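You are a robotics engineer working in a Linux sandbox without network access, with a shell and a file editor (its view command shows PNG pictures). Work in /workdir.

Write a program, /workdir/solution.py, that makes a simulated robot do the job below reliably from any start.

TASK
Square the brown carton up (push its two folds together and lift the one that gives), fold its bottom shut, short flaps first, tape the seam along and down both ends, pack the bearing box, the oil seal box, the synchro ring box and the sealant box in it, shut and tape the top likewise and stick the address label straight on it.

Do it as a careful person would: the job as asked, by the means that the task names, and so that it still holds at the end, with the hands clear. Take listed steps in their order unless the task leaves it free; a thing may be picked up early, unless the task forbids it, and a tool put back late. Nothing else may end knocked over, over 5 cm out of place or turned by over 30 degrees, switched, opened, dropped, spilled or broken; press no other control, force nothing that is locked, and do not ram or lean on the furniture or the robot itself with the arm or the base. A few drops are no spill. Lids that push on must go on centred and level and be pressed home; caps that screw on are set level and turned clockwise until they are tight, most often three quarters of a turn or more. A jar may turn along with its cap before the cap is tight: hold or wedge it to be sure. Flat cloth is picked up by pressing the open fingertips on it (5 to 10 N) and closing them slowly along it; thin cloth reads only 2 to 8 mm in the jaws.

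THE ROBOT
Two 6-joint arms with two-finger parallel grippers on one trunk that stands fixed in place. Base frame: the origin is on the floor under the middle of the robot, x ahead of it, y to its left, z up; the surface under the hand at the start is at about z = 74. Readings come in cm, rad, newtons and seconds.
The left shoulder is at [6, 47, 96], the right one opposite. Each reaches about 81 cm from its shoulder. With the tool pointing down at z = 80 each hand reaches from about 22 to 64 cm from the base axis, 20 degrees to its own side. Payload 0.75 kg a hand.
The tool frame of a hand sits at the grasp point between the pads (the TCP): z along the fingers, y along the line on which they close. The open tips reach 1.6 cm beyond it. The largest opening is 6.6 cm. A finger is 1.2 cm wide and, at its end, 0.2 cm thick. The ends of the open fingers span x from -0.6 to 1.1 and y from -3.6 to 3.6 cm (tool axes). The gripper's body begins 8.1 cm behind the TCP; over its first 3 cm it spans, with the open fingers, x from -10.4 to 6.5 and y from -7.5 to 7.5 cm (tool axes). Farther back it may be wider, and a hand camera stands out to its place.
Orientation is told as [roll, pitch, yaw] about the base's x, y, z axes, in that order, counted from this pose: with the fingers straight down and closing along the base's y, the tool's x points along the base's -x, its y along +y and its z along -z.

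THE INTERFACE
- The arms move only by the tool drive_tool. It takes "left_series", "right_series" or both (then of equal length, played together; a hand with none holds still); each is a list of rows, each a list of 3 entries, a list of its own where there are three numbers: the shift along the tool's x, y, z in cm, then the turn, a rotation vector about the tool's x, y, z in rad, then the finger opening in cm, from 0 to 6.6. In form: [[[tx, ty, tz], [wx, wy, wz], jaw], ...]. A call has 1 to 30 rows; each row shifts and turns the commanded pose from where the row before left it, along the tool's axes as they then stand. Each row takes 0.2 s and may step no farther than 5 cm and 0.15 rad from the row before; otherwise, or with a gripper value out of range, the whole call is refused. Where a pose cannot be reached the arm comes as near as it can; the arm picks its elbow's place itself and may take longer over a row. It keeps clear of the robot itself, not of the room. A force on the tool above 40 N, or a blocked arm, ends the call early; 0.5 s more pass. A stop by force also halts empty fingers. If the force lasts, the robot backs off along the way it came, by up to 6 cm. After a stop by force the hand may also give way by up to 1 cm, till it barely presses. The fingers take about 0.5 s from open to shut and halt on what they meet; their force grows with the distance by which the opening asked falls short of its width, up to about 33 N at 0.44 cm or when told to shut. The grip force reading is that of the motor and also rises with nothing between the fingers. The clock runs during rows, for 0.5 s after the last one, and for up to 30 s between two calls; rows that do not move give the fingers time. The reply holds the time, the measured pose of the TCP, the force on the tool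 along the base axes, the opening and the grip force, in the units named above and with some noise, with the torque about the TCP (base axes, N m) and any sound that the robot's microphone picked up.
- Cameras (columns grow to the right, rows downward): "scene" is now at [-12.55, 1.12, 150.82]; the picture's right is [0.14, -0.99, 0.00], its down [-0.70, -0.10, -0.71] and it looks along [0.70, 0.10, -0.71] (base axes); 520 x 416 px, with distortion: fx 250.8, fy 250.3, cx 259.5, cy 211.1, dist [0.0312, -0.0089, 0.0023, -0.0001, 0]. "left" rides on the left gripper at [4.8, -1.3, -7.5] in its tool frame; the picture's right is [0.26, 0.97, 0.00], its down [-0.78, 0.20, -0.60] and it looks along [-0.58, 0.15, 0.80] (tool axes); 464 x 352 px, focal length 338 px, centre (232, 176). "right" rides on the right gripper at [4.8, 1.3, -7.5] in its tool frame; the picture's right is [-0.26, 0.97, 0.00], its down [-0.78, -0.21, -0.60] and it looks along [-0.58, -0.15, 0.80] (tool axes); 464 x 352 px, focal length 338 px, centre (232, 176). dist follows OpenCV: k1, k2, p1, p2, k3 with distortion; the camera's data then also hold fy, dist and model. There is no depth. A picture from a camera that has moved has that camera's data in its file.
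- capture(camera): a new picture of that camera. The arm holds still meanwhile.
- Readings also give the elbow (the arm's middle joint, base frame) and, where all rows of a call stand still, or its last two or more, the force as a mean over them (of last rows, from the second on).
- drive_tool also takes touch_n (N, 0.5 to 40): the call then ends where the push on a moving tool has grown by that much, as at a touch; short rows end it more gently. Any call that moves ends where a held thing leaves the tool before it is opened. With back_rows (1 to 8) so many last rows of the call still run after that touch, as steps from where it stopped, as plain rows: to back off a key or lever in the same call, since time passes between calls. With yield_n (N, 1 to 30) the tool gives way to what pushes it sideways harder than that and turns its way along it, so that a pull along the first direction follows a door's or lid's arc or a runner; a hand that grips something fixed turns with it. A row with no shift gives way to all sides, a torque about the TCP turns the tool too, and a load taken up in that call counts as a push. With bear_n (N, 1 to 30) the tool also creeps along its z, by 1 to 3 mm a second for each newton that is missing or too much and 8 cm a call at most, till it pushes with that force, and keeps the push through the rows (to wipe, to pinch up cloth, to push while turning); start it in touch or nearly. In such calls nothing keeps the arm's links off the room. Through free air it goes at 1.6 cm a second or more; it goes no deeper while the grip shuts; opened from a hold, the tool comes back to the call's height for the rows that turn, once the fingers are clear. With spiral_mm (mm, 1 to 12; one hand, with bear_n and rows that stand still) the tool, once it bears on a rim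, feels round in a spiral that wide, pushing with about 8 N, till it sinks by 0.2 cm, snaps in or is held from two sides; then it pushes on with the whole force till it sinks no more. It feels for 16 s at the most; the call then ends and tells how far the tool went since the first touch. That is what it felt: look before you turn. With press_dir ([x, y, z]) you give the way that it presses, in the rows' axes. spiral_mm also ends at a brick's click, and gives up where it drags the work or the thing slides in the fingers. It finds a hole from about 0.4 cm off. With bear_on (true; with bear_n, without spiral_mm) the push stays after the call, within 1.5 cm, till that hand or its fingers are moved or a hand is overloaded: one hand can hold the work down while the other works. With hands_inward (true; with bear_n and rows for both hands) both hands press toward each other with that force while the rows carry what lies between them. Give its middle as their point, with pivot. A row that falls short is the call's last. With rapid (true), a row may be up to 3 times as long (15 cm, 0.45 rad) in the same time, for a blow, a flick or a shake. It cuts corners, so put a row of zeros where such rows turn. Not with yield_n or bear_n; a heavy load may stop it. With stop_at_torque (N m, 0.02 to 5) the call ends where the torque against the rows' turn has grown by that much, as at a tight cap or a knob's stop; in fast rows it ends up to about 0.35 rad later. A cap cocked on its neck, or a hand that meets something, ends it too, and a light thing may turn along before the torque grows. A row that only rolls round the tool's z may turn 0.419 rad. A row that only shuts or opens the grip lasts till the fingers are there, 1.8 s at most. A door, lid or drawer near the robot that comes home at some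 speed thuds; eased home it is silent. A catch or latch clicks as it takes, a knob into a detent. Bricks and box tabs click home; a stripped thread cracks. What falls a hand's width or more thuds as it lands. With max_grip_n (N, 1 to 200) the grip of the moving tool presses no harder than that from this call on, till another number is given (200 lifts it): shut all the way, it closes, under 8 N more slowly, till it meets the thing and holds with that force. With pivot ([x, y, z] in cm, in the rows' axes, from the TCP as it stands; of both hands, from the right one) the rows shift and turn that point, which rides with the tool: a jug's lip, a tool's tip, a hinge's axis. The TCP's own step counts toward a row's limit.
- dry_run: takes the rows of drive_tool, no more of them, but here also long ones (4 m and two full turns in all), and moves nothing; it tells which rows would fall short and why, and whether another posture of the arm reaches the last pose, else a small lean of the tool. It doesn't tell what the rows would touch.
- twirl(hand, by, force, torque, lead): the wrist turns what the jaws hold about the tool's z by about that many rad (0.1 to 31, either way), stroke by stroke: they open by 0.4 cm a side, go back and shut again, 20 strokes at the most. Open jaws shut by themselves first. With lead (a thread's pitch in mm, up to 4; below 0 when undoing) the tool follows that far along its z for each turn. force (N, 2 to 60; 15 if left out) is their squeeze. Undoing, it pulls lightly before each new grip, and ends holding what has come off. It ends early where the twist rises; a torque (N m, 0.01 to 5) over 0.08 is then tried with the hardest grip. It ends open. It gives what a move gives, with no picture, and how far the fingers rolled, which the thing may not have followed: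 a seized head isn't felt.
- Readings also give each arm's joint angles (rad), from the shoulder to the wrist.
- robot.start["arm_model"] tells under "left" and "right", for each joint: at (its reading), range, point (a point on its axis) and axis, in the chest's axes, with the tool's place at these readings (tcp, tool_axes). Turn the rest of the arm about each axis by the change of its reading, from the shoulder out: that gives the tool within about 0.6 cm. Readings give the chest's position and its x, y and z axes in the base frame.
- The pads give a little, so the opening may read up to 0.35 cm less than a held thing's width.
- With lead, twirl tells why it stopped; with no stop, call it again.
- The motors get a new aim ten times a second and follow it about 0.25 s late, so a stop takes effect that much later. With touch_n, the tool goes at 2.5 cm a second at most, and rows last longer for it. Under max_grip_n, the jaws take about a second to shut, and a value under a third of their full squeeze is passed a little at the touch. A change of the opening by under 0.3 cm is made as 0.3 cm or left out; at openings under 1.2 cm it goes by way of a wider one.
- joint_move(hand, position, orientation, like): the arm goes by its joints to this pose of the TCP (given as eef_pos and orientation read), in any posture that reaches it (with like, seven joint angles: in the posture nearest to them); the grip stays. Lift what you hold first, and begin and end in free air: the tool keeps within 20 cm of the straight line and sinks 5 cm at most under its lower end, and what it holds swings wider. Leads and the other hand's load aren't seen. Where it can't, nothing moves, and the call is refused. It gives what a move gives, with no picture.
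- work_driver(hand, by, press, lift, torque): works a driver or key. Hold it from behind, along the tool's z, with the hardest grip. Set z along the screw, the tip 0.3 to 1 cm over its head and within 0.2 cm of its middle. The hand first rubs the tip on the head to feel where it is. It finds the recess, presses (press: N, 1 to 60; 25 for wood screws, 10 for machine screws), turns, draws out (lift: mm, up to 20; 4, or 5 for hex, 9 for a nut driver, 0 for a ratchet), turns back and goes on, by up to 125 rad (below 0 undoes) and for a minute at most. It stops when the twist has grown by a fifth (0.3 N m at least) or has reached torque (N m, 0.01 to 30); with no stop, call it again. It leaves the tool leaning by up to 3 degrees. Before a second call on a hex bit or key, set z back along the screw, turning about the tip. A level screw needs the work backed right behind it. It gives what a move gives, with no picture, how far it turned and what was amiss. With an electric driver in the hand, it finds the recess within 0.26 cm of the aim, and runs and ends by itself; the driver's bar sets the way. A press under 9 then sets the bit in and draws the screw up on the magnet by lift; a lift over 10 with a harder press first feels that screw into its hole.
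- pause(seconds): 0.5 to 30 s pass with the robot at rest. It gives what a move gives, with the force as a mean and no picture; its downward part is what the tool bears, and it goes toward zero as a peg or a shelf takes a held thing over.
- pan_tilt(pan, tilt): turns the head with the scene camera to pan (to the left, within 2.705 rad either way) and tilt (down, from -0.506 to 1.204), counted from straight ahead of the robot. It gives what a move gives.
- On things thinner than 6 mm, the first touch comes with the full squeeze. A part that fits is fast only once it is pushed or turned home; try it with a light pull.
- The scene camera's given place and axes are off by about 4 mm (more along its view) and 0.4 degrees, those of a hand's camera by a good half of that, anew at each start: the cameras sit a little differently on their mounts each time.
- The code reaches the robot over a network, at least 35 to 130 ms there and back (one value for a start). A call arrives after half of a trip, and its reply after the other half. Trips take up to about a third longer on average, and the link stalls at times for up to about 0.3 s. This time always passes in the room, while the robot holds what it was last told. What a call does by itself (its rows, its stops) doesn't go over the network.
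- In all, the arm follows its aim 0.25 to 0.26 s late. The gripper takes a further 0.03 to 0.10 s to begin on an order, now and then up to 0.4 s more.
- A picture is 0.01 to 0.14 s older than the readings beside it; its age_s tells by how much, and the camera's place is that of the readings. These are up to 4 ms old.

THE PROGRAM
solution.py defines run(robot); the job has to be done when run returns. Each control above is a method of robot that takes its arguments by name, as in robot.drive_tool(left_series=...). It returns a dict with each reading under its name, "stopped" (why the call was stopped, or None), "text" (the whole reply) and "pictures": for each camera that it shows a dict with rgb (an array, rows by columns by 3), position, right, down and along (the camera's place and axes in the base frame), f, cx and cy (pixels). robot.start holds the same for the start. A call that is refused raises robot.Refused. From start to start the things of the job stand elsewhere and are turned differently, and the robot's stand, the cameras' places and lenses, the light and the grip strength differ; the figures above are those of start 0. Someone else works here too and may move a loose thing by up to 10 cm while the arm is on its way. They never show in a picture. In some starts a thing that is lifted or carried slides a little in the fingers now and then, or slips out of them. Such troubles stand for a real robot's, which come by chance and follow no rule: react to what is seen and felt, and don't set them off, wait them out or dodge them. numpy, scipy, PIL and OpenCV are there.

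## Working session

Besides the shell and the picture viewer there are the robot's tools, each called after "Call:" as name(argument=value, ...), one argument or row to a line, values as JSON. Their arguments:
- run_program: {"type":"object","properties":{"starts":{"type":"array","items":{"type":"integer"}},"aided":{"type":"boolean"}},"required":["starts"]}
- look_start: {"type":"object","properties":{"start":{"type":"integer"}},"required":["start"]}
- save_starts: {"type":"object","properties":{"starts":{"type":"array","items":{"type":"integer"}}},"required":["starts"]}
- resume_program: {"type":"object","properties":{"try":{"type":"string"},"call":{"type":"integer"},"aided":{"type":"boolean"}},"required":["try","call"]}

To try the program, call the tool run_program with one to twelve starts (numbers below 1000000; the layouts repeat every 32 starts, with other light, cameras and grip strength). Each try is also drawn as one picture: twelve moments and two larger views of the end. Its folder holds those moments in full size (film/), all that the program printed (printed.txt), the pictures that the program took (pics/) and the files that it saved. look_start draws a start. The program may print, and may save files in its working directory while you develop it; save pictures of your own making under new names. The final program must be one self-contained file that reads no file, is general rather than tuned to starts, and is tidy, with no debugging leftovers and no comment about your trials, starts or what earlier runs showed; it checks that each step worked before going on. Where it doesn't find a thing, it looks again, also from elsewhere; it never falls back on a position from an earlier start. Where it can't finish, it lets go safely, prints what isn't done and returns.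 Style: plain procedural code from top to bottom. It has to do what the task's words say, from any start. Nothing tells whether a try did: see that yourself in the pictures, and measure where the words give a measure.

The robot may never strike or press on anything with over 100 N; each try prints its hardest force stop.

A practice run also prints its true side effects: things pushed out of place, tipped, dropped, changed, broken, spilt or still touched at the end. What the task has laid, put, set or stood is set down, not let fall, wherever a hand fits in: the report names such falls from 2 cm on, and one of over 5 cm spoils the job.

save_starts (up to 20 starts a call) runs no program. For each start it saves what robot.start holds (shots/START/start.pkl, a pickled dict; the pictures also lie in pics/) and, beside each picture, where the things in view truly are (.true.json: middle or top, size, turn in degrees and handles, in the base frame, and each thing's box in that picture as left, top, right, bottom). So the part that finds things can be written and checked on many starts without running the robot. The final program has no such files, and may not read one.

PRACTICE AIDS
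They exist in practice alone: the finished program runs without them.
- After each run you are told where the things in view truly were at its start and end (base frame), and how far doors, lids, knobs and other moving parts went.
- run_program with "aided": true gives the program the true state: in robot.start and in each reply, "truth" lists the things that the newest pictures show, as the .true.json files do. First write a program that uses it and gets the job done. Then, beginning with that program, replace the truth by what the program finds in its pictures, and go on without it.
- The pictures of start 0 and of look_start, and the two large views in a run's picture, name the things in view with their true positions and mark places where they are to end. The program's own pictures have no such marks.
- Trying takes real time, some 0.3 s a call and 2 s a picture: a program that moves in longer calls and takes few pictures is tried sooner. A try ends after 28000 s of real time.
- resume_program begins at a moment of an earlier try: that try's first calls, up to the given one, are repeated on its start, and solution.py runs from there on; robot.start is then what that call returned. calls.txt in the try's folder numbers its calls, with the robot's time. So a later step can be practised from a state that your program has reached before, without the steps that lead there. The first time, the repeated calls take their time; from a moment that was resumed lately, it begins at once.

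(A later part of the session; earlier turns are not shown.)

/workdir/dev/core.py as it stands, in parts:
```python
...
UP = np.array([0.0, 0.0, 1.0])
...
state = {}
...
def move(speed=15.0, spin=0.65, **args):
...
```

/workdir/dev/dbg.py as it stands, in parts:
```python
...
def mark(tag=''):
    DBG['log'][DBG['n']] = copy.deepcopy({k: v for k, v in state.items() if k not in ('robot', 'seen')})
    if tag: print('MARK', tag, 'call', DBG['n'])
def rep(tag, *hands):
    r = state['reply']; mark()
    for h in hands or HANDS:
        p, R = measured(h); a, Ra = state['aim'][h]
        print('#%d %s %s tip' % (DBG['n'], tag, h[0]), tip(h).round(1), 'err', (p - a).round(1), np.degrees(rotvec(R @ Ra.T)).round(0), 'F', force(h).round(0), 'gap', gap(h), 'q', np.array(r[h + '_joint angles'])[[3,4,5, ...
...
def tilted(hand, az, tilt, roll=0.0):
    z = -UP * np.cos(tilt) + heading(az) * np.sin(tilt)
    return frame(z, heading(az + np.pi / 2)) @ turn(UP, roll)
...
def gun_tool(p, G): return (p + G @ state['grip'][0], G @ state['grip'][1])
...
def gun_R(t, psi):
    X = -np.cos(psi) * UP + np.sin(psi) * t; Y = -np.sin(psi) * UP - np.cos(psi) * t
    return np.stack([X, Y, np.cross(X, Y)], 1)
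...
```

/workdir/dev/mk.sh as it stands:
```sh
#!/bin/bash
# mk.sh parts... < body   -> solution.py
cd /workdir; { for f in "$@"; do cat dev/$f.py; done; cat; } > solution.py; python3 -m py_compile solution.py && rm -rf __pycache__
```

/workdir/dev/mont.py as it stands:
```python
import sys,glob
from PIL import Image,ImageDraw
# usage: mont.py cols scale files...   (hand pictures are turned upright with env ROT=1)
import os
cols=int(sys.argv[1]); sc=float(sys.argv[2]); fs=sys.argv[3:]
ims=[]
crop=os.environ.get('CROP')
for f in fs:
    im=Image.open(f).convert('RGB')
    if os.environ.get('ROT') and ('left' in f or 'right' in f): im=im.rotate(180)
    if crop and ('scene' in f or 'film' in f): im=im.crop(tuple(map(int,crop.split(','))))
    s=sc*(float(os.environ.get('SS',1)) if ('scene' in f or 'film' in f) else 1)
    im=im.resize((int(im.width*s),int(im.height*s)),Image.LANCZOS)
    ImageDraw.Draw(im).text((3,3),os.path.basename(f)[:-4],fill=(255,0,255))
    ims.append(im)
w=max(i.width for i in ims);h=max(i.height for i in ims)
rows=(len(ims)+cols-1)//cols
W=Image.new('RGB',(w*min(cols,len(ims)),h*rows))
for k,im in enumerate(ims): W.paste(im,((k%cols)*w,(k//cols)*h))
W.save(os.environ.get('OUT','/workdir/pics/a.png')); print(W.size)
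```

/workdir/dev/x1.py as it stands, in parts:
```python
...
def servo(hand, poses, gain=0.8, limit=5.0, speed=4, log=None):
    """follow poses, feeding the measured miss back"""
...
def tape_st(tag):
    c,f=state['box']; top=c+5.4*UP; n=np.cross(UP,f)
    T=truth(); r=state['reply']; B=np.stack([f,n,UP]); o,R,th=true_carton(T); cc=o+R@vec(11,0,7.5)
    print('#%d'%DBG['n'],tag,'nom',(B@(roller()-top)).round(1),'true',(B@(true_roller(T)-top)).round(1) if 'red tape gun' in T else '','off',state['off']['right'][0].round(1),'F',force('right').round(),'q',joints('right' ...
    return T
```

```bash
cd /workdir; dev/mk.sh core dbg x1 <<'EOF'
FROM=(47,144)
def main(robot):
    c,f=state['box']; t=-f; top=c+5.4*UP; n=np.cross(UP,f)
    S=lambda s,z,psi=-10: gun_tool(top+s*f+z*UP,gun_R(t,np.radians(psi))); st=tape_st
    servo('right',[S(14.5,z) for z in (2,-2,-4,-5,-5)]); st('beside')
    servo('right',[S(s,-5) for s in (13.2,12,11.2)]); st('wall')
    servo('right',[S(11.2,z) for z in (-4,-3,-2,-1,0)]); st('up')
    servo('right',[S(11.2,.7),S(10.5,1.1,-12),S(9.5,1.1,-14),S(8.5,.9,-16)]); st('over')
    servo('right',[S(7.5,.8,-18),S(6,.7,-20),S(4.5,.6,-22),S(3,.6,-22),S(1.5,.6,-22)]); st('top')
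    a,Ra=state['aim']['left']; R2=tilted('left',np.arctan2(-n[1],-n[0]),1.2)
    move(left=[(a+6*UP,Ra),(a+7*UP+7.5*n,R2)],speed=6); st('left off')
    move(left=[(a+7.5*n,R2)],speed=6); st('left on'); rep('','left')
    servo('right',[S(s,.4,p) for s,p in ((0,-26),(-2,-30),(-4,-34),(-6,-38),(-8,-42),(-10,-46),(-11,-48))]); st('top')
    servo('right',[S(s,z,-50) for s,z in ((-12,.3),(-12.5,-.5),(-12,-1.5),(-11.6,-2.5))]); st('edge')
    servo('right',[S(s,z,-50) for s,z in ((-11.4,-3.5),(-11.4,-4.5),(-11.4,-5.5))]); st('down')
    mark('down')
EOF
```

```text
(no output)
```

Call:
resume_program(
  try="047_start15",
  call=144,
  aided=true,
)

```text
start 15: the program ran to its end; ended at 216 s after 48 calls; force stops 0; side effects: sp carton front bottom is still touched; sp gun is still touched; picture: runs/048_start15/film.png
truly, at the start (base frame, cm): brown carton middle [42.5, -2.5, 74.2], turned -90.0 degrees; bearing box middle [33.5, 17.7, 76.0], turned -86.0 degrees; brown carton inside top [38.0, -2.5, 81.8], turned -90.0 degrees; oil seal box middle [33.8, 27.3, 75.9], turned -95.0 degrees; synchro ring box middle [47.5, 17.7, 76.4], turned -93.0 degrees; sealant box middle [47.0, 27.3, 76.3], turned 2.0 degrees; address label middle [63.4, 18.0, 81.5], turned -90.0 degrees; order board middle [42.0, 22.5, 74.4], turned -90.0 degrees; brown carton left bottom flap middle [34.0, 1.0, 74.8], turned to 0.0 degrees (shut 90.0, open 0.0); brown carton front bottom flap middle [33.6, -2.5, 74.2], turned to 0.0 degrees (shut 90.0, open 0.0); brown carton back bottom flap middle [33.6, -17.5, 75.1], turned to 0.0 degrees (shut 90.0, open 0.0); brown carton left wall middle [42.5, 1.0, 74.8], turned to 2.0 degrees (shut 90.0, open 0.0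); brown carton back wall middle [42.5, -17.5, 75.1], turned to 178.0 degrees (shut 90.0, open 0.0); brown carton left top flap middle [51.0, 1.0, 74.8], turned to 0.0 degrees (shut 90.0, open 0.0); label feeder middle [66.0, 18.0, 77.7], turned -90.0 degrees; brown carton front top flap middle [51.4, -2.5, 74.2], turned to 0.0 degrees (shut 90.0, open 0.0)
truly, at the end (base frame, cm): brown carton middle [40.2, -6.1, 86.6], turned -177.0 degrees; bearing box middle [34.3, 18.4, 76.0], turned -82.0 degrees; brown carton inside top [40.6, -13.8, 91.1], turned -177.0 degrees; oil seal box middle [34.0, 27.9, 75.9], turned -91.0 degrees; synchro ring box middle [48.8, 20.3, 76.4], turned -85.0 degrees; sealant box middle [47.1, 28.8, 76.3], turned 6.0 degrees; address label middle [63.4, 18.0, 81.5], turned -90.0 degrees; brown carton front bottom flap middle [40.4, -9.9, 91.7], turned to 90.0 degrees (shut 90.0, open 0.0); red tape gun middle [23.2, -14.4, 101.7], turned 3.0 degrees; brown carton right bottom flap middle [33.0, -14.3, 91.3], turned to 89.8 degrees (shut 90.0, open 0.0); brown carton back bottom flap middle [40.3, -17.7, 91.7], turned to 90.1 degrees (shut 90.0, open 0.0); brown carton right wall middle [29.2, -14.4, 86.6], turned to 87.8 degrees (shut 90.0, open 0.0); brown carton front top flap middle [40.2, -6.2, 77.8], turned to 1.6 degrees (shut 90.0, open 0.0); brown carton back wall middle [40.5, -21.5, 86.6], turned to 92.2 degrees (shut 90.0, open 0.0); brown carton right top flap middle [29.2, -14.4, 78.1], turned to -0.0 degrees (shut 90.0, open 0.0); order board middle [42.4, 23.7, 74.4], turned -86.0 degrees
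truly, parts that move: brown carton left bottom flap turns from 90 (shut) to 0 (open) degrees: 0 at the start, 0 to 0 on the way, 0 at the end; brown carton front bottom flap turns from 90 (shut) to 0 (open) degrees: 0 at the start, 0 to 90 on the way, 90 at the end; brown carton back bottom flap turns from 90 (shut) to 0 (open) degrees: 0 at the start, 0 to 90.3 on the way, 90.1 at the end; brown carton left wall turns from 90 (shut) to 0 (open) degrees: 2 at the start, 2 to 2 on the way, 2 at the end; brown carton back wall turns from 90 (shut) to 0 (open) degrees: 178 at the start, 92.2 to 178 on the way, 92.2 at the end; brown carton left top flap turns from 90 (shut) to 0 (open) degrees: 0 at the start, 0 to 0 on the way, 0 at the end; brown carton front top flap turns from 90 (shut) to 0 (open) degrees: 0 at the start, 0 to 2.3 on the way, 1.6 at the end; brown carton right bottom flap turns from 90 (shut) to 0 (open) degrees: 90 at the start, 89.8 to 90 on the way, 89.8 at the end
#150 beside nom [14.3 -0.  -5.4] true [14.4  0.1 -5.4] off [0.  0.2 1.6] F [-6. -3. -2.] q [1.5 1.3 1.1] box [ 0.3 -0.   0. ] [88, 90]  
#154 wall nom [12.2 -0.3 -4.8] true [12.6 -0.  -4.8] off [-0.9  0.5  3. ] F [17.  4. -7.] q [1.6 1.2 1. ] box [ 0.3 -0.   0. ] [88, 90]  
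#160 up nom [11.   0.4  0.4] true [12.1  0.7  0.3] off [-1.6  1.   3.2] F [ 5.  0. -9.] q [1.5 1.3 1.2] box [ 0.3 -0.   0. ] [88, 90]  
#165 over nom [8.7 0.  1.5] true [9.2 0.6 1.4] off [-0.3 -0.2  1.9] F [13.  3. -1.] q [1.6 1.2 1. ] box [ 0.3 -0.   0. ] [88, 90]  
#171 top nom [1.9 0.2 1.2] true [2.9 0.8 1.4] off [-0.4  0.1 -0.7] F [7. 1. 9.] q [1.6 1.1 0.7] box [ 0.3 -0.   0. ] [88, 90]  
#173 left off nom [1.8 0.2 1.2] true [2.9 1.  1.4] off [-0.4  0.1 -0.7] F [6. 2. 9.] q [1.7 1.1 0.7] box [ 0.3 -0.   0. ] [88, 90]  
#175 left on nom [1.8 0.2 1.2] true [2.8 1.  1.3] off [-0.4  0.1 -0.7] F [6. 1. 9.] q [1.7 1.1 0.7] box [ 0.3 -0.   0. ] [88, 90]  
#175  l tip [36.7 -9.2 91.7] err [ 0.3 -0.2  3.3] [-3. -2. -0.] F [-3.  4. 15.] gap 0.0 q [ 1.6  1.9  0.6 -2.3] 
#183 top nom [-11.1  -0.    0.3] true [-9.3  0.7  1.1] off [-0.1 -0.1  0.6] F [ 7.  5. -4.] q [ 2.1  0.8 -0.1] box [ 0.3 -0.   0. ] [90, 90]  
#188 edge nom [-11.3   0.2  -1.8] true [-8.1  0.4  0.8] off [ 0.3 -0.2 -0.7] F [-3.  2.  9.] q [ 2.3  0.9 -0.4] box [ 0.3 -0.   0. ] [90, 90]  
#192 down nom [-10.8   0.1  -5. ] true [-5.4  0.1  0.5] off [ 0.2 -0.3 -1. ] F [-0. -0. 14.] q [ 2.4  1.  -0.5] box [ 0.3 -0.   0. ] [90, 90]  
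MARK down call 192
```

```bash
cd /workdir; CROP=170,140,350,320 SS=2.65 ROT=1 python3 dev/mont.py 4 1 $(ls runs/048_start15/pics/*scene.png | tail -8)
```

```text
(1908, 954)
```

View /workdir/pics/a.png

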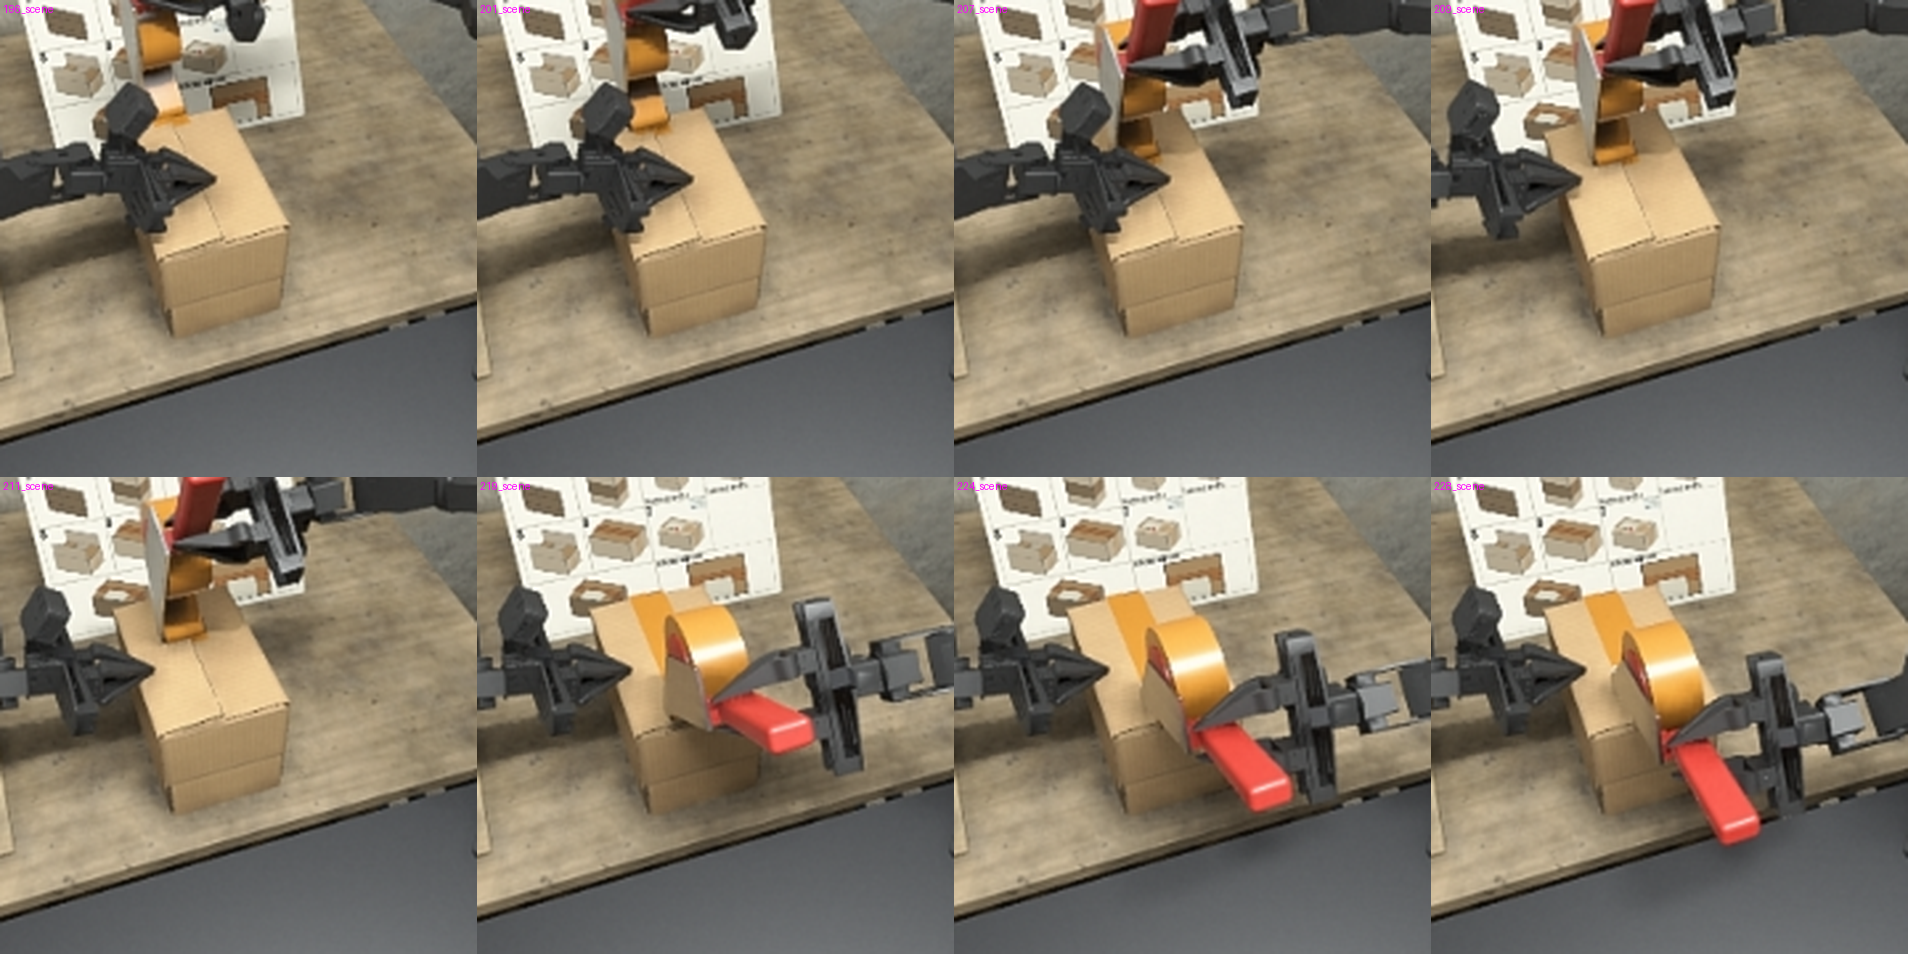

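```bash
cd /workdir
sed -i "s/'F',force('right').round(),'q',joints('right')\[3:\].round(1),'box'/'F',force('right').round(),'gap',gap('right'),'box'/" dev/x1.py
dev/mk.sh core dbg x1 <<'EOF'
FROM=(48,183)
def main(robot):
    c,f=state['box']; t=-f; top=c+5.4*UP; n=np.cross(UP,f)
    S=lambda s,z,psi=-10: gun_tool(top+s*f+z*UP,gun_R(t,np.radians(psi))); st=tape_st
    servo('right',[S(s,z,-48) for s,z in ((-12.5,.5),(-14,.6))]); st('edge')
    servo('right',[S(s,z,-48) for s,z in ((-15,.3),(-15,-1))]); st('past')
    servo('right',[S(s,z,-48) for s,z in ((-14,-2),(-12.5,-2.2))]); st('in')
    servo('right',[S(s,z,-48) for s,z in ((-11.5,-2.5),(-11.3,-3.5))]); st('wall')
    servo('right',[S(s,z,-48) for s,z in ((-11.3,-4.5),(-11.3,-5.5),(-11.3,-6.2))]); st('down')
    for psi in (-40,-32,-24,-16):
        servo('right',[S(-11.8,-6.2,psi)]); st('psi%d'%psi)
    servo('right',[S(-14,-6.2,-20),S(-18,-5,-20)]); st('away')
    servo('right',[gun_tool(top-16*f-12*n+3*UP,gun_R(t,-.3))],speed=8); st('aside')
    mark('down')
EOF
```

```text
(no output)
```

Call:
resume_program(
  try="048_start15",
  call=183,
  aided=true,
)

```text
start 15: the program ran to its end; ended at 232 s after 29 calls; force stops 0; side effects: sp carton front bottom is still touched; sp gun is still touched; picture: runs/049_start15/film.png
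truly, at the start (base frame, cm): brown carton middle [42.5, -2.5, 74.2], turned -90.0 degrees; bearing box middle [33.5, 17.7, 76.0], turned -86.0 degrees; brown carton inside top [38.0, -2.5, 81.8], turned -90.0 degrees; oil seal box middle [33.8, 27.3, 75.9], turned -95.0 degrees; synchro ring box middle [47.5, 17.7, 76.4], turned -93.0 degrees; sealant box middle [47.0, 27.3, 76.3], turned 2.0 degrees; address label middle [63.4, 18.0, 81.5], turned -90.0 degrees; order board middle [42.0, 22.5, 74.4], turned -90.0 degrees; brown carton left bottom flap middle [34.0, 1.0, 74.8], turned to 0.0 degrees (shut 90.0, open 0.0); brown carton front bottom flap middle [33.6, -2.5, 74.2], turned to 0.0 degrees (shut 90.0, open 0.0); brown carton back bottom flap middle [33.6, -17.5, 75.1], turned to 0.0 degrees (shut 90.0, open 0.0); brown carton left wall middle [42.5, 1.0, 74.8], turned to 2.0 degrees (shut 90.0, open 0.0); brown carton back wall middle [42.5, -17.5, 75.1], turned to 178.0 degrees (shut 90.0, open 0.0); brown carton left top flap middle [51.0, 1.0, 74.8], turned to 0.0 degrees (shut 90.0, open 0.0); label feeder middle [66.0, 18.0, 77.7], turned -90.0 degrees; brown carton front top flap middle [51.4, -2.5, 74.2], turned to 0.0 degrees (shut 90.0, open 0.0)
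truly, at the end (base frame, cm): brown carton middle [42.2, -6.4, 86.6], turned -174.0 degrees; bearing box middle [34.3, 18.4, 76.0], turned -82.0 degrees; brown carton inside top [43.0, -14.0, 91.1], turned -174.0 degrees; oil seal box middle [34.0, 27.9, 75.9], turned -91.0 degrees; synchro ring box middle [48.8, 20.3, 76.4], turned -85.0 degrees; sealant box middle [47.1, 28.8, 76.3], turned 6.0 degrees; address label middle [63.4, 18.0, 81.5], turned -90.0 degrees; brown carton front bottom flap middle [42.6, -10.2, 91.7], turned to 89.9 degrees (shut 90.0, open 0.0); red tape gun middle [25.6, -25.9, 109.1], turned 25.0 degrees; brown carton right bottom flap middle [35.4, -14.9, 91.3], turned to 89.7 degrees (shut 90.0, open 0.0); brown carton back bottom flap middle [42.9, -17.9, 91.7], turned to 90.0 degrees (shut 90.0, open 0.0); brown carton right wall middle [31.6, -15.2, 86.6], turned to 87.9 degrees (shut 90.0, open 0.0); brown carton front top flap middle [42.2, -6.3, 77.8], turned to -0.7 degrees (shut 90.0, open 0.0); brown carton back wall middle [43.3, -21.7, 86.6], turned to 92.1 degrees (shut 90.0, open 0.0); brown carton right top flap middle [31.6, -15.2, 78.1], turned to -0.0 degrees (shut 90.0, open 0.0); order board middle [42.4, 23.7, 74.4], turned -86.0 degrees
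truly, parts that move: brown carton left bottom flap turns from 90 (shut) to 0 (open) degrees: 0 at the start, 0 to 0 on the way, 0 at the end; brown carton front bottom flap turns from 90 (shut) to 0 (open) degrees: 0 at the start, 0 to 89.9 on the way, 89.9 at the end; brown carton back bottom flap turns from 90 (shut) to 0 (open) degrees: 0 at the start, 0 to 90.3 on the way, 90 at the end; brown carton left wall turns from 90 (shut) to 0 (open) degrees: 2 at the start, 2 to 2 on the way, 2 at the end; brown carton back wall turns from 90 (shut) to 0 (open) degrees: 178 at the start, 92.1 to 178 on the way, 92.1 at the end; brown carton left top flap turns from 90 (shut) to 0 (open) degrees: 0 at the start, 0 to 0 on the way, 0 at the end; brown carton front top flap turns from 90 (shut) to 0 (open) degrees: 0 at the start, -0.9 to 1.8 on the way, -0.7 at the end; brown carton right bottom flap turns from 90 (shut) to 0 (open) degrees: 90 at the start, 89.7 to 90 on the way, 89.7 at the end
#186 edge nom [-14.6  -0.1  -0.2] true [-13.7   0.7  -0.1] off [-0.1 -0.1  0.9] F [ 6.  6. -5.] gap 2.16 box [ 0.3 -0.   0. ] [90, 90]  
#189 past nom [-15.1   0.1  -0.5] true [-14.2   1.   -0.4] off [ 0.1 -0.   0.5] F [-0.  0.  2.] gap 2.16 box [ 0.3 -0.   0. ] [90, 90]  
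#192 in nom [-13.5  -0.5  -3.2] true [-12.7   0.3  -3.2] off [0.5 0.3 1. ] F [-8. -6. -2.] gap 2.16 box [ 0.3 -0.   0. ] [90, 90]  
#195 wall nom [-12.    0.6  -3.4] true [-12.4   0.3  -4.2] off [ 1.2 -0.1  0.9] F [-8. -5.  2.] gap 2.27 box [ 0.3 -0.   0. ] [90, 90]  
#199 down nom [-10.9   0.1  -5.7] true [-11.8   0.3  -7.2] off [ 1.3 -0.3  0.4] F [-6.  1.  5.] gap 2.38 box [ 1.1 -0.1  0. ] [90, 90]  
#201 psi-40 nom [-12.1  -0.1  -6.9] true [-13.6   0.1  -8. ] off [ 1.6 -0.3  1. ] F [-8. -1. -7.] gap 2.38 box [ 1.1 -0.1  0. ] [90, 90]  
#203 psi-32 nom [-11.8  -0.1  -6.2] true [-13.6   0.3  -7.1] off [ 1.6 -0.3  0.9] F [-10.  -3.  -2.] gap 2.38 box [ 1.7 -0.1  0. ] [90, 90]  
#205 psi-24 nom [-12.3   0.6  -5.9] true [-14.4   0.1  -6.4] off [ 2.  -0.6  0.7] F [-14.  -2.   3.] gap 2.38 box [ 1.7 -0.1  0. ] [90, 90]  
#207 psi-16 nom [-11.9   0.5  -5.6] true [-14.2  -0.2  -5.6] off [ 2.  -0.7  0.2] F [-14.  -3.   5.] gap 2.38 box [ 2.6 -0.1  0. ] [90, 90]  
#210 away nom [-16.6  -0.9  -5.5] true [-17.2   1.4  -5.9] off [ 0.1 -0.2  0.9] F [ 8.  5. -7.] gap 2.23 box [ 2.6 -0.3  0. ] [90, 90]  
#212 aside nom [-16.  -12.1   2.6] true [-16.8 -10.    2.2] off [ 0.  -0.1  1.1] F [ 0.  2. -9.] gap 2.23 box [ 2.6 -0.3  0. ] [90, 90]  
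MARK down call 212
```

```bash
cd /workdir; CROP=190,170,350,330 SS=2.95 ROT=1 python3 dev/mont.py 4 1 $(ls runs/049_start15/pics/*scene.png | tail -8)
```

```text
(1888, 944)
```

View /workdir/pics/a.png

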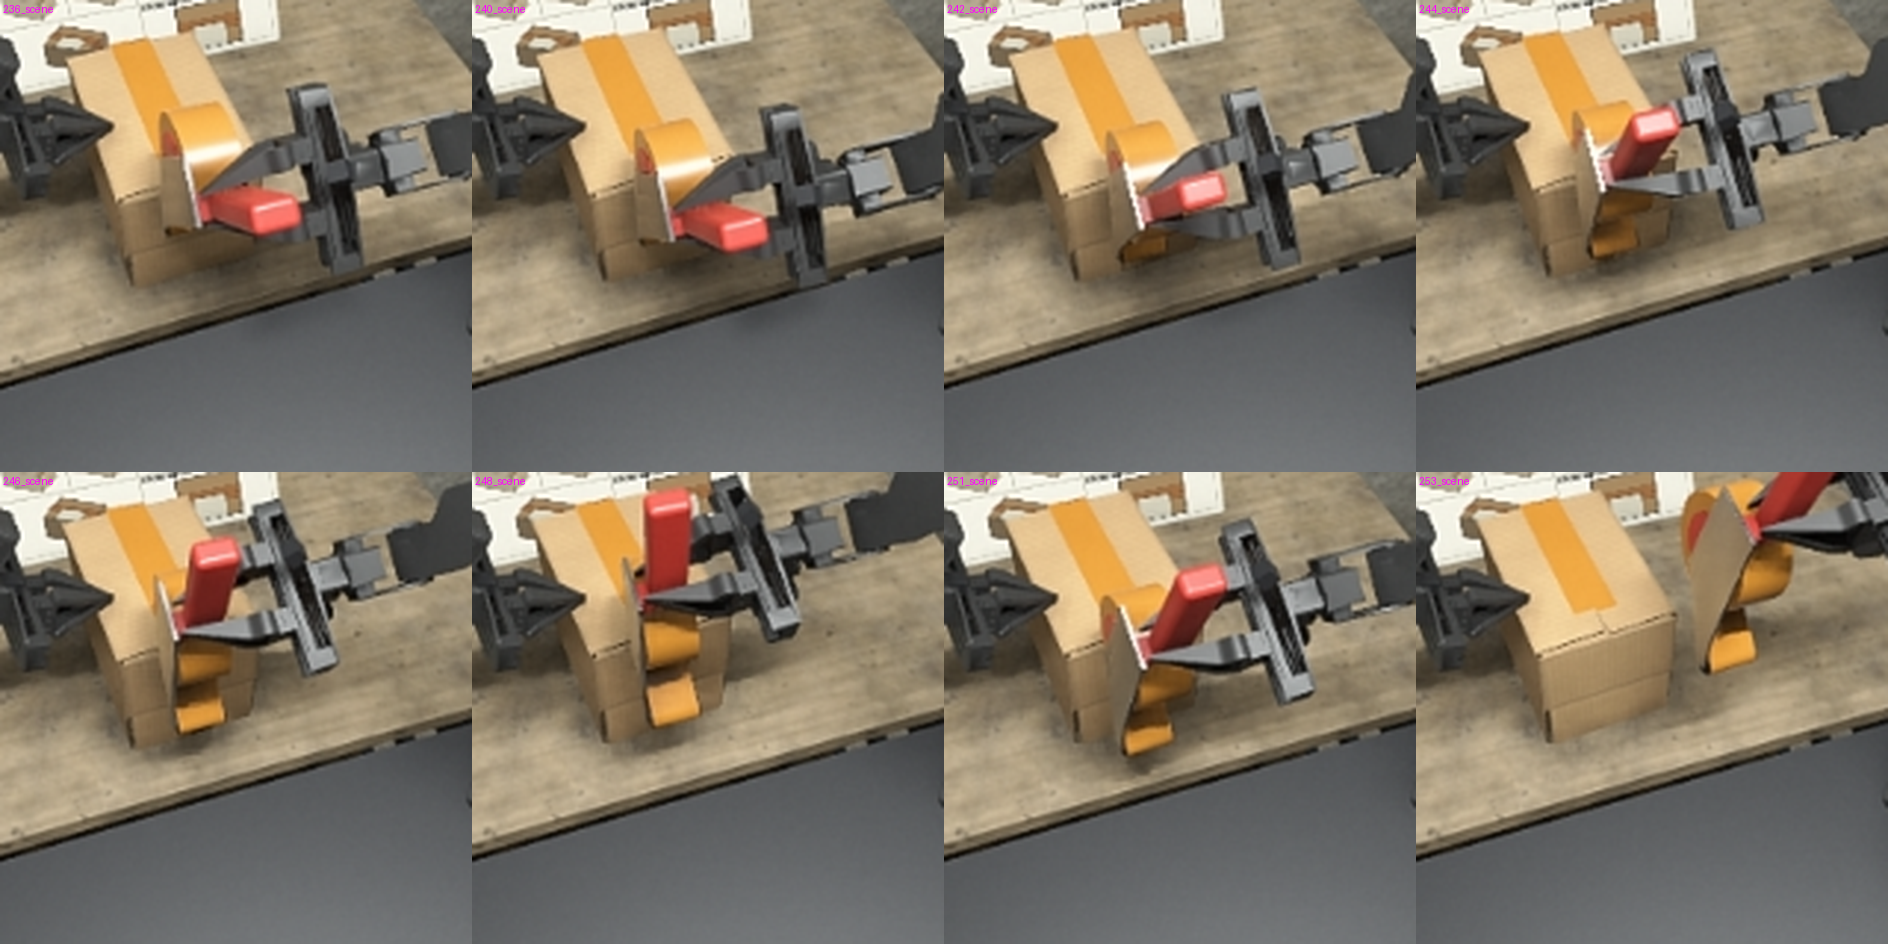

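```bash
cd /workdir
dev/mk.sh core dbg x1 <<'EOF'
FROM=(48,175)
def main(robot):
    c,f=state['box']; t=-f; top=c+5.4*UP; n=np.cross(UP,f)
    S=lambda s,z,psi=-10: gun_tool(top+s*f+z*UP,gun_R(t,np.radians(psi))); st=tape_st
    servo('right',[S(s,z,p) for s,z,p in ((0,.4,-28),(-2,.2,-35),(-4,0,-42),(-6,-.2,-49),(-8,-.4,-56),(-10,-.6,-63),(-11,-.7,-68))],gain=.6); st('top')
    for s,z in ((-12,-.7),(-12.8,-.8),(-13,-1.3),(-12.8,-2),(-12.3,-2.7),(-12,-3.5),(-12,-4.5),(-12,-5.5)):
        servo('right',[S(s,z,-68)],gain=.6); st('e')
    servo('right',[S(-15,-5.5,-68),S(-19,-3,-60)]); st('away')
    servo('right',[gun_tool(top-19*f-7*n-3*UP,gun_R(t,-1))],speed=8); st('aside')
    mark('down')
EOF
```

```text
(no output)
```

Call:
resume_program(
  try="048_start15",
  call=175,
  aided=true,
)

```text
start 15: the program ran to its end; ended at 223 s after 29 calls; force stops 0; side effects: sp carton front bottom is still touched; sp gun is still touched; picture: runs/050_start15/film.png
truly, at the start (base frame, cm): brown carton middle [42.5, -2.5, 74.2], turned -90.0 degrees; bearing box middle [33.5, 17.7, 76.0], turned -86.0 degrees; brown carton inside top [38.0, -2.5, 81.8], turned -90.0 degrees; oil seal box middle [33.8, 27.3, 75.9], turned -95.0 degrees; synchro ring box middle [47.5, 17.7, 76.4], turned -93.0 degrees; sealant box middle [47.0, 27.3, 76.3], turned 2.0 degrees; address label middle [63.4, 18.0, 81.5], turned -90.0 degrees; order board middle [42.0, 22.5, 74.4], turned -90.0 degrees; brown carton left bottom flap middle [34.0, 1.0, 74.8], turned to 0.0 degrees (shut 90.0, open 0.0); brown carton front bottom flap middle [33.6, -2.5, 74.2], turned to 0.0 degrees (shut 90.0, open 0.0); brown carton back bottom flap middle [33.6, -17.5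, 75.1], turned to 0.0 degrees (shut 90.0, open 0.0); brown carton left wall middle [42.5, 1.0, 74.8], turned to 2.0 degrees (shut 90.0, open 0.0); brown carton back wall middle [42.5, -17.5, 75.1], turned to 178.0 degrees (shut 90.0, open 0.0); brown carton left top flap middle [51.0, 1.0, 74.8], turned to 0.0 degrees (shut 90.0, open 0.0); label feeder middle [66.0, 18.0, 77.7], turned -90.0 degrees; brown carton front top flap middle [51.4, -2.5, 74.2], turned to 0.0 degrees (shut 90.0, open 0.0)
truly, at the end (base frame, cm): brown carton middle [40.3, -6.1, 86.6], turned -177.0 degrees; bearing box middle [34.3, 18.4, 76.0], turned -82.0 degrees; brown carton inside top [40.7, -13.8, 91.1], turned -177.0 degrees; oil seal box middle [34.0, 27.9, 75.9], turned -91.0 degrees; synchro ring box middle [48.8, 20.3, 76.4], turned -85.0 degrees; sealant box middle [47.1, 28.8, 76.3], turned 6.0 degrees; address label middle [63.4, 18.0, 81.5], turned -90.0 degrees; brown carton front bottom flap middle [40.5, -9.9, 91.7], turned to 90.0 degrees (shut 90.0, open 0.0); red tape gun middle [14.0, -22.0, 98.8], turned 4.0 degrees; brown carton right bottom flap middle [33.1, -14.4, 91.3], turned to 89.8 degrees (shut 90.0, open 0.0); brown carton back bottom flap middle [40.4, -17.7, 91.7], turned to 90.1 degrees (shut 90.0, open 0.0); brown carton right wall middle [29.3, -14.5, 86.6], turned to 87.8 degrees (shut 90.0, open 0.0); brown carton front top flap middle [40.3, -6.2, 77.8], turned to 1.6 degrees (shut 90.0, open 0.0); brown carton back wall middle [40.6, -21.5, 86.6], turned to 92.2 degrees (shut 90.0, open 0.0); brown carton right top flap middle [29.3, -14.4, 78.1], turned to -0.0 degrees (shut 90.0, open 0.0); order board middle [42.4, 23.7, 74.4], turned -86.0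 degrees
truly, parts that move: brown carton left bottom flap turns from 90 (shut) to 0 (open) degrees: 0 at the start, 0 to 0 on the way, 0 at the end; brown carton front bottom flap turns from 90 (shut) to 0 (open) degrees: 0 at the start, 0 to 90 on the way, 90 at the end; brown carton back bottom flap turns from 90 (shut) to 0 (open) degrees: 0 at the start, 0 to 90.3 on the way, 90.1 at the end; brown carton left wall turns from 90 (shut) to 0 (open) degrees: 2 at the start, 2 to 2 on the way, 2 at the end; brown carton back wall turns from 90 (shut) to 0 (open) degrees: 178 at the start, 92.2 to 178 on the way, 92.2 at the end; brown carton left top flap turns from 90 (shut) to 0 (open) degrees: 0 at the start, 0 to 0 on the way, 0 at the end; brown carton front top flap turns from 90 (shut) to 0 (open) degrees: 0 at the start, 0 to 1.8 on the way, 1.6 at the end; brown carton right bottom flap turns from 90 (shut) to 0 (open) degrees: 90 at the start, 89.8 to 90 on the way, 89.8 at the end
#183 top nom [-11.3  -0.   -0.6] true [-8.9  0.2  1. ] off [-0.1 -0.   0.2] F [1. 1. 5.] gap 2.23 box [ 0.3 -0.   0. ] [90, 90]  
#185 e nom [-12.    0.   -0.6] true [-9.6  0.4  0.9] off [-0.  -0.   0.2] F [ 4.  4. -3.] gap 2.23 box [ 0.3 -0.   0. ] [90, 90]  
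#187 e nom [-12.7   0.1  -0.7] true [-10.3   0.3   0.9] off [ 0.  -0.1  0.3] F [ 4.  6. -6.] gap 2.23 box [ 0.3 -0.   0. ] [90, 90]  
#189 e nom [-12.8   0.1  -0.7] true [-10.4   0.2   1. ] off [ 0.  -0.1  0.1] F [1. 0. 5.] gap 2.23 box [ 0.3 -0.   0. ] [90, 90]  
#191 e nom [-12.8   0.3  -0.9] true [-10.4   0.4   0.9] off [ 0.2 -0.1 -0.2] F [-1.  1.  7.] gap 2.27 box [ 0.3 -0.   0. ] [90, 90]  
#193 e nom [-12.    0.   -1.8] true [-9.2  0.1  0.8] off [ 0.3 -0.1 -0.3] F [-2.  1.  6.] gap 2.34 box [ 0.3 -0.   0. ] [90, 90]  
#195 e nom [-11.9   0.1  -3.2] true [-8.5  0.1  0.6] off [ 0.4 -0.1 -0.3] F [-3. -0.  6.] gap 2.45 box [ 0.3 -0.   0. ] [90, 90]  
#197 e nom [-11.8   0.1  -4.2] true [-7.9 -0.   0.5] off [ 0.3 -0.2 -0.4] F [1. 1. 8.] gap 2.56 box [ 0.3 -0.   0. ] [90, 90]  
#199 e nom [-11.8   0.2  -5.1] true [-7.5 -0.1  0.6] off [ 0.3 -0.3 -0.5] F [1. 2. 8.] gap 2.66 box [ 0.3 -0.   0. ] [90, 90]  
OUT OF REACH ['right hand out of reach, approached as far as the arm can: row 4 (row 4: joint 4 at its end (1 is at the shoulder); short by 0.9 cm and 0.017 rad)']
#202 away nom [-18.3  -0.5  -7.6] true [-18.7  -0.4  -9.9] off [-1.2 -0.1  2.5] F [-0.  2. -5.] gap 2.41 box [ 0.4 -0.   0. ] [90, 90]  
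#204 aside nom [-18.9  -7.2  -3.8] true [-19.7  -6.9  -6.4] off [-1.4 -0.   3.1] F [ 1.  8. -6.] gap 2.41 box [ 0.4 -0.   0. ] [90, 90]  
MARK down call 204
```

```bash
cd /workdir; CROP=190,170,350,330 SS=2.95 ROT=1 python3 dev/mont.py 3 1 $(ls runs/050_start15/pics/*scene.png | tail -3)
```

```text
(1416, 472)
```

View /workdir/pics/a.png

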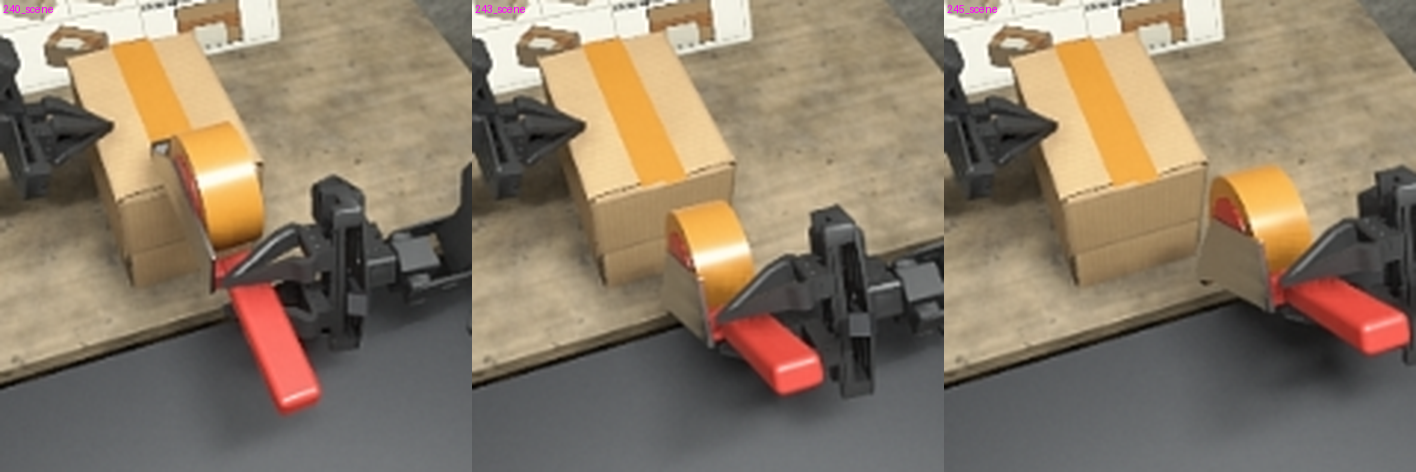

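```bash
cd /workdir; dev/mk.sh core dbg x1 <<'EOF'
FROM=(48,175)
def main(robot):
    c,f=state['box']; t=-f; top=c+5.4*UP; n=np.cross(UP,f)
    S=lambda s,z,psi=-10,y=0: gun_tool(top+s*f+z*UP+y*n,gun_R(t,np.radians(psi))); st=tape_st
    servo('right',[S(1,3,-15),S(-3,3.5),S(-7,3.5)]); st('air')
    servo('right',[S(-7,2),S(-7,1),S(-7,.5),S(-7.5,.4),S(-8,.4)]); st('land')
    servo('right',[S(-9,2.5),S(-13,2.5),S(-17,2.5),S(-17,2.5,-10,-3)]); st('beyond')
    servo('right',[S(-17,1,-15,-3),S(-17,0,-20,-3)]); st('z0')
    servo('right',[S(-17,-1.5,-25,-3)]); st('z-1.5')
    servo('right',[S(-17,-3,-25,-3)]); st('z-3')
    servo('right',[S(-17,-5,-25,-3)]); st('z-5')
    servo('right',[S(-17,-7,-25,-3)]); st('z-7')
EOF
```

```text
(no output)
```

Call:
resume_program(
  try="048_start15",
  call=175,
  aided=true,
)

```text
start 15: the program ran to its end; ended at 223 s after 26 calls; force stops 0; side effects: sp carton front bottom is still touched; sp gun is still touched; picture: runs/051_start15/film.png
truly, at the start (base frame, cm): brown carton middle [42.5, -2.5, 74.2], turned -90.0 degrees; bearing box middle [33.5, 17.7, 76.0], turned -86.0 degrees; brown carton inside top [38.0, -2.5, 81.8], turned -90.0 degrees; oil seal box middle [33.8, 27.3, 75.9], turned -95.0 degrees; synchro ring box middle [47.5, 17.7, 76.4], turned -93.0 degrees; sealant box middle [47.0, 27.3, 76.3], turned 2.0 degrees; address label middle [63.4, 18.0, 81.5], turned -90.0 degrees; order board middle [42.0, 22.5, 74.4], turned -90.0 degrees; brown carton left bottom flap middle [34.0, 1.0, 74.8], turned to 0.0 degrees (shut 90.0, open 0.0); brown carton front bottom flap middle [33.6, -2.5, 74.2], turned to 0.0 degrees (shut 90.0, open 0.0); brown carton back bottom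 flap middle [33.6, -17.5, 75.1], turned to 0.0 degrees (shut 90.0, open 0.0); brown carton left wall middle [42.5, 1.0, 74.8], turned to 2.0 degrees (shut 90.0, open 0.0); brown carton back wall middle [42.5, -17.5, 75.1], turned to 178.0 degrees (shut 90.0, open 0.0); brown carton left top flap middle [51.0, 1.0, 74.8], turned to 0.0 degrees (shut 90.0, open 0.0); label feeder middle [66.0, 18.0, 77.7], turned -90.0 degrees; brown carton front top flap middle [51.4, -2.5, 74.2], turned to 0.0 degrees (shut 90.0, open 0.0)
truly, at the end (base frame, cm): brown carton middle [40.2, -6.2, 86.6], turned -177.0 degrees; bearing box middle [34.3, 18.4, 76.0], turned -82.0 degrees; brown carton inside top [40.6, -13.9, 91.1], turned -177.0 degrees; oil seal box middle [34.0, 27.9, 75.9], turned -91.0 degrees; synchro ring box middle [48.8, 20.3, 76.4], turned -85.0 degrees; sealant box middle [47.1, 28.8, 76.3], turned 6.0 degrees; address label middle [63.4, 18.0, 81.5], turned -90.0 degrees; brown carton front bottom flap middle [40.4, -10.0, 91.7], turned to 89.8 degrees (shut 90.0, open 0.0); red tape gun middle [22.7, -17.3, 99.9], turned 6.0 degrees; brown carton right bottom flap middle [33.0, -14.4, 91.3], turned to 89.7 degrees (shut 90.0, open 0.0); brown carton back bottom flap middle [40.3, -17.8, 91.7], turned to 90.0 degrees (shut 90.0, open 0.0); brown carton right wall middle [29.2, -14.5, 86.6], turned to 87.8 degrees (shut 90.0, open 0.0); brown carton front top flap middle [40.2, -6.3, 77.8], turned to 1.1 degrees (shut 90.0, open 0.0); brown carton right top flap middle [29.2, -14.5, 78.1], turned to -0.0 degrees (shut 90.0, open 0.0); order board middle [42.4, 23.7, 74.4], turned -86.0 degrees; carton leaflet middle [74.0, -18.0, 87.3], turned -90.0 degrees
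truly, parts that move: brown carton left bottom flap turns from 90 (shut) to 0 (open) degrees: 0 at the start, 0 to 0 on the way, 0 at the end; brown carton front bottom flap turns from 90 (shut) to 0 (open) degrees: 0 at the start, 0 to 89.8 on the way, 89.8 at the end; brown carton back bottom flap turns from 90 (shut) to 0 (open) degrees: 0 at the start, 0 to 90.3 on the way, 90 at the end; brown carton left wall turns from 90 (shut) to 0 (open) degrees: 2 at the start, 2 to 2 on the way, 2 at the end; brown carton back wall turns from 90 (shut) to 0 (open) degrees: 178 at the start, 178 to 178 on the way, 178 at the end; brown carton left top flap turns from 90 (shut) to 0 (open) degrees: 0 at the start, 0 to 0 on the way, 0 at the end; brown carton front top flap turns from 90 (shut) to 0 (open) degrees: 0 at the start, 0 to 1.6 on the way, 1.1 at the end; brown carton right bottom flap turns from 90 (shut) to 0 (open) degrees: 89.9 at the start, 89.7 to 89.9 on the way, 89.7 at the end
#179 air nom [-7.3  0.   3.6] true [-6.8  1.   3.3] off [-0.4 -0.1  1.7] F [10.  4. -4.] gap 2.16 box [ 0.3 -0.   0. ] [90, 90]  
#185 land nom [-7.1  0.4  1.3] true [-6.5  1.   1.1] off [-0.5 -0.1 -1.3] F [ 6.  2. 14.] gap 2.16 box [ 0.3 -0.1  0. ] [90, 90]  
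#190 beyond nom [-16.9  -2.9   2.6] true [-16.6  -2.2   2.4] off [-0.3 -0.3  1. ] F [ 6.  6. -4.] gap 2.16 box [ 0.3 -0.1  0. ] [90, 90]  
#193 z0 nom [-17.   -2.9   0. ] true [-16.6  -2.3  -0.2] off [-0.2 -0.1  0.9] F [ 7.  4. -4.] gap 2.16 box [ 0.3 -0.1  0. ] [90, 90]  
#195 z-1.5 nom [-17.2  -3.   -1.4] true [-16.6  -2.4  -1.5] off [-0.1 -0.1  0.9] F [ 8.  4. -3.] gap 2.16 box [ 0.3 -0.1  0. ] [90, 90]  
#197 z-3 nom [-17.   -3.   -2.6] true [-16.3  -2.4  -2.7] off [ 0.  -0.   0.6] F [ 0. -0.  1.] gap 2.16 box [ 0.3 -0.1  0. ] [90, 90]  
#199 z-5 nom [-16.8  -2.9  -4.8] true [-16.   -2.3  -4.9] off [-0.  -0.1  0.4] F [ 1. -0.  1.] gap 2.16 box [ 0.3 -0.1  0. ] [90, 90]  
#201 z-7 nom [-17.1  -3.   -7. ] true [-16.1  -2.4  -7. ] off [ 0.2 -0.   0.4] F [ 1. -0.  2.] gap 2.16 box [ 0.3 -0.1  0. ] [90, 90]
```

```bash
cd /workdir; CROP=210,180,330,300 SS=3.9 ROT=1 python3 dev/mont.py 4 1 $(ls runs/051_start15/pics/*scene.png | tail -8)
```

```text
(1872, 936)
```

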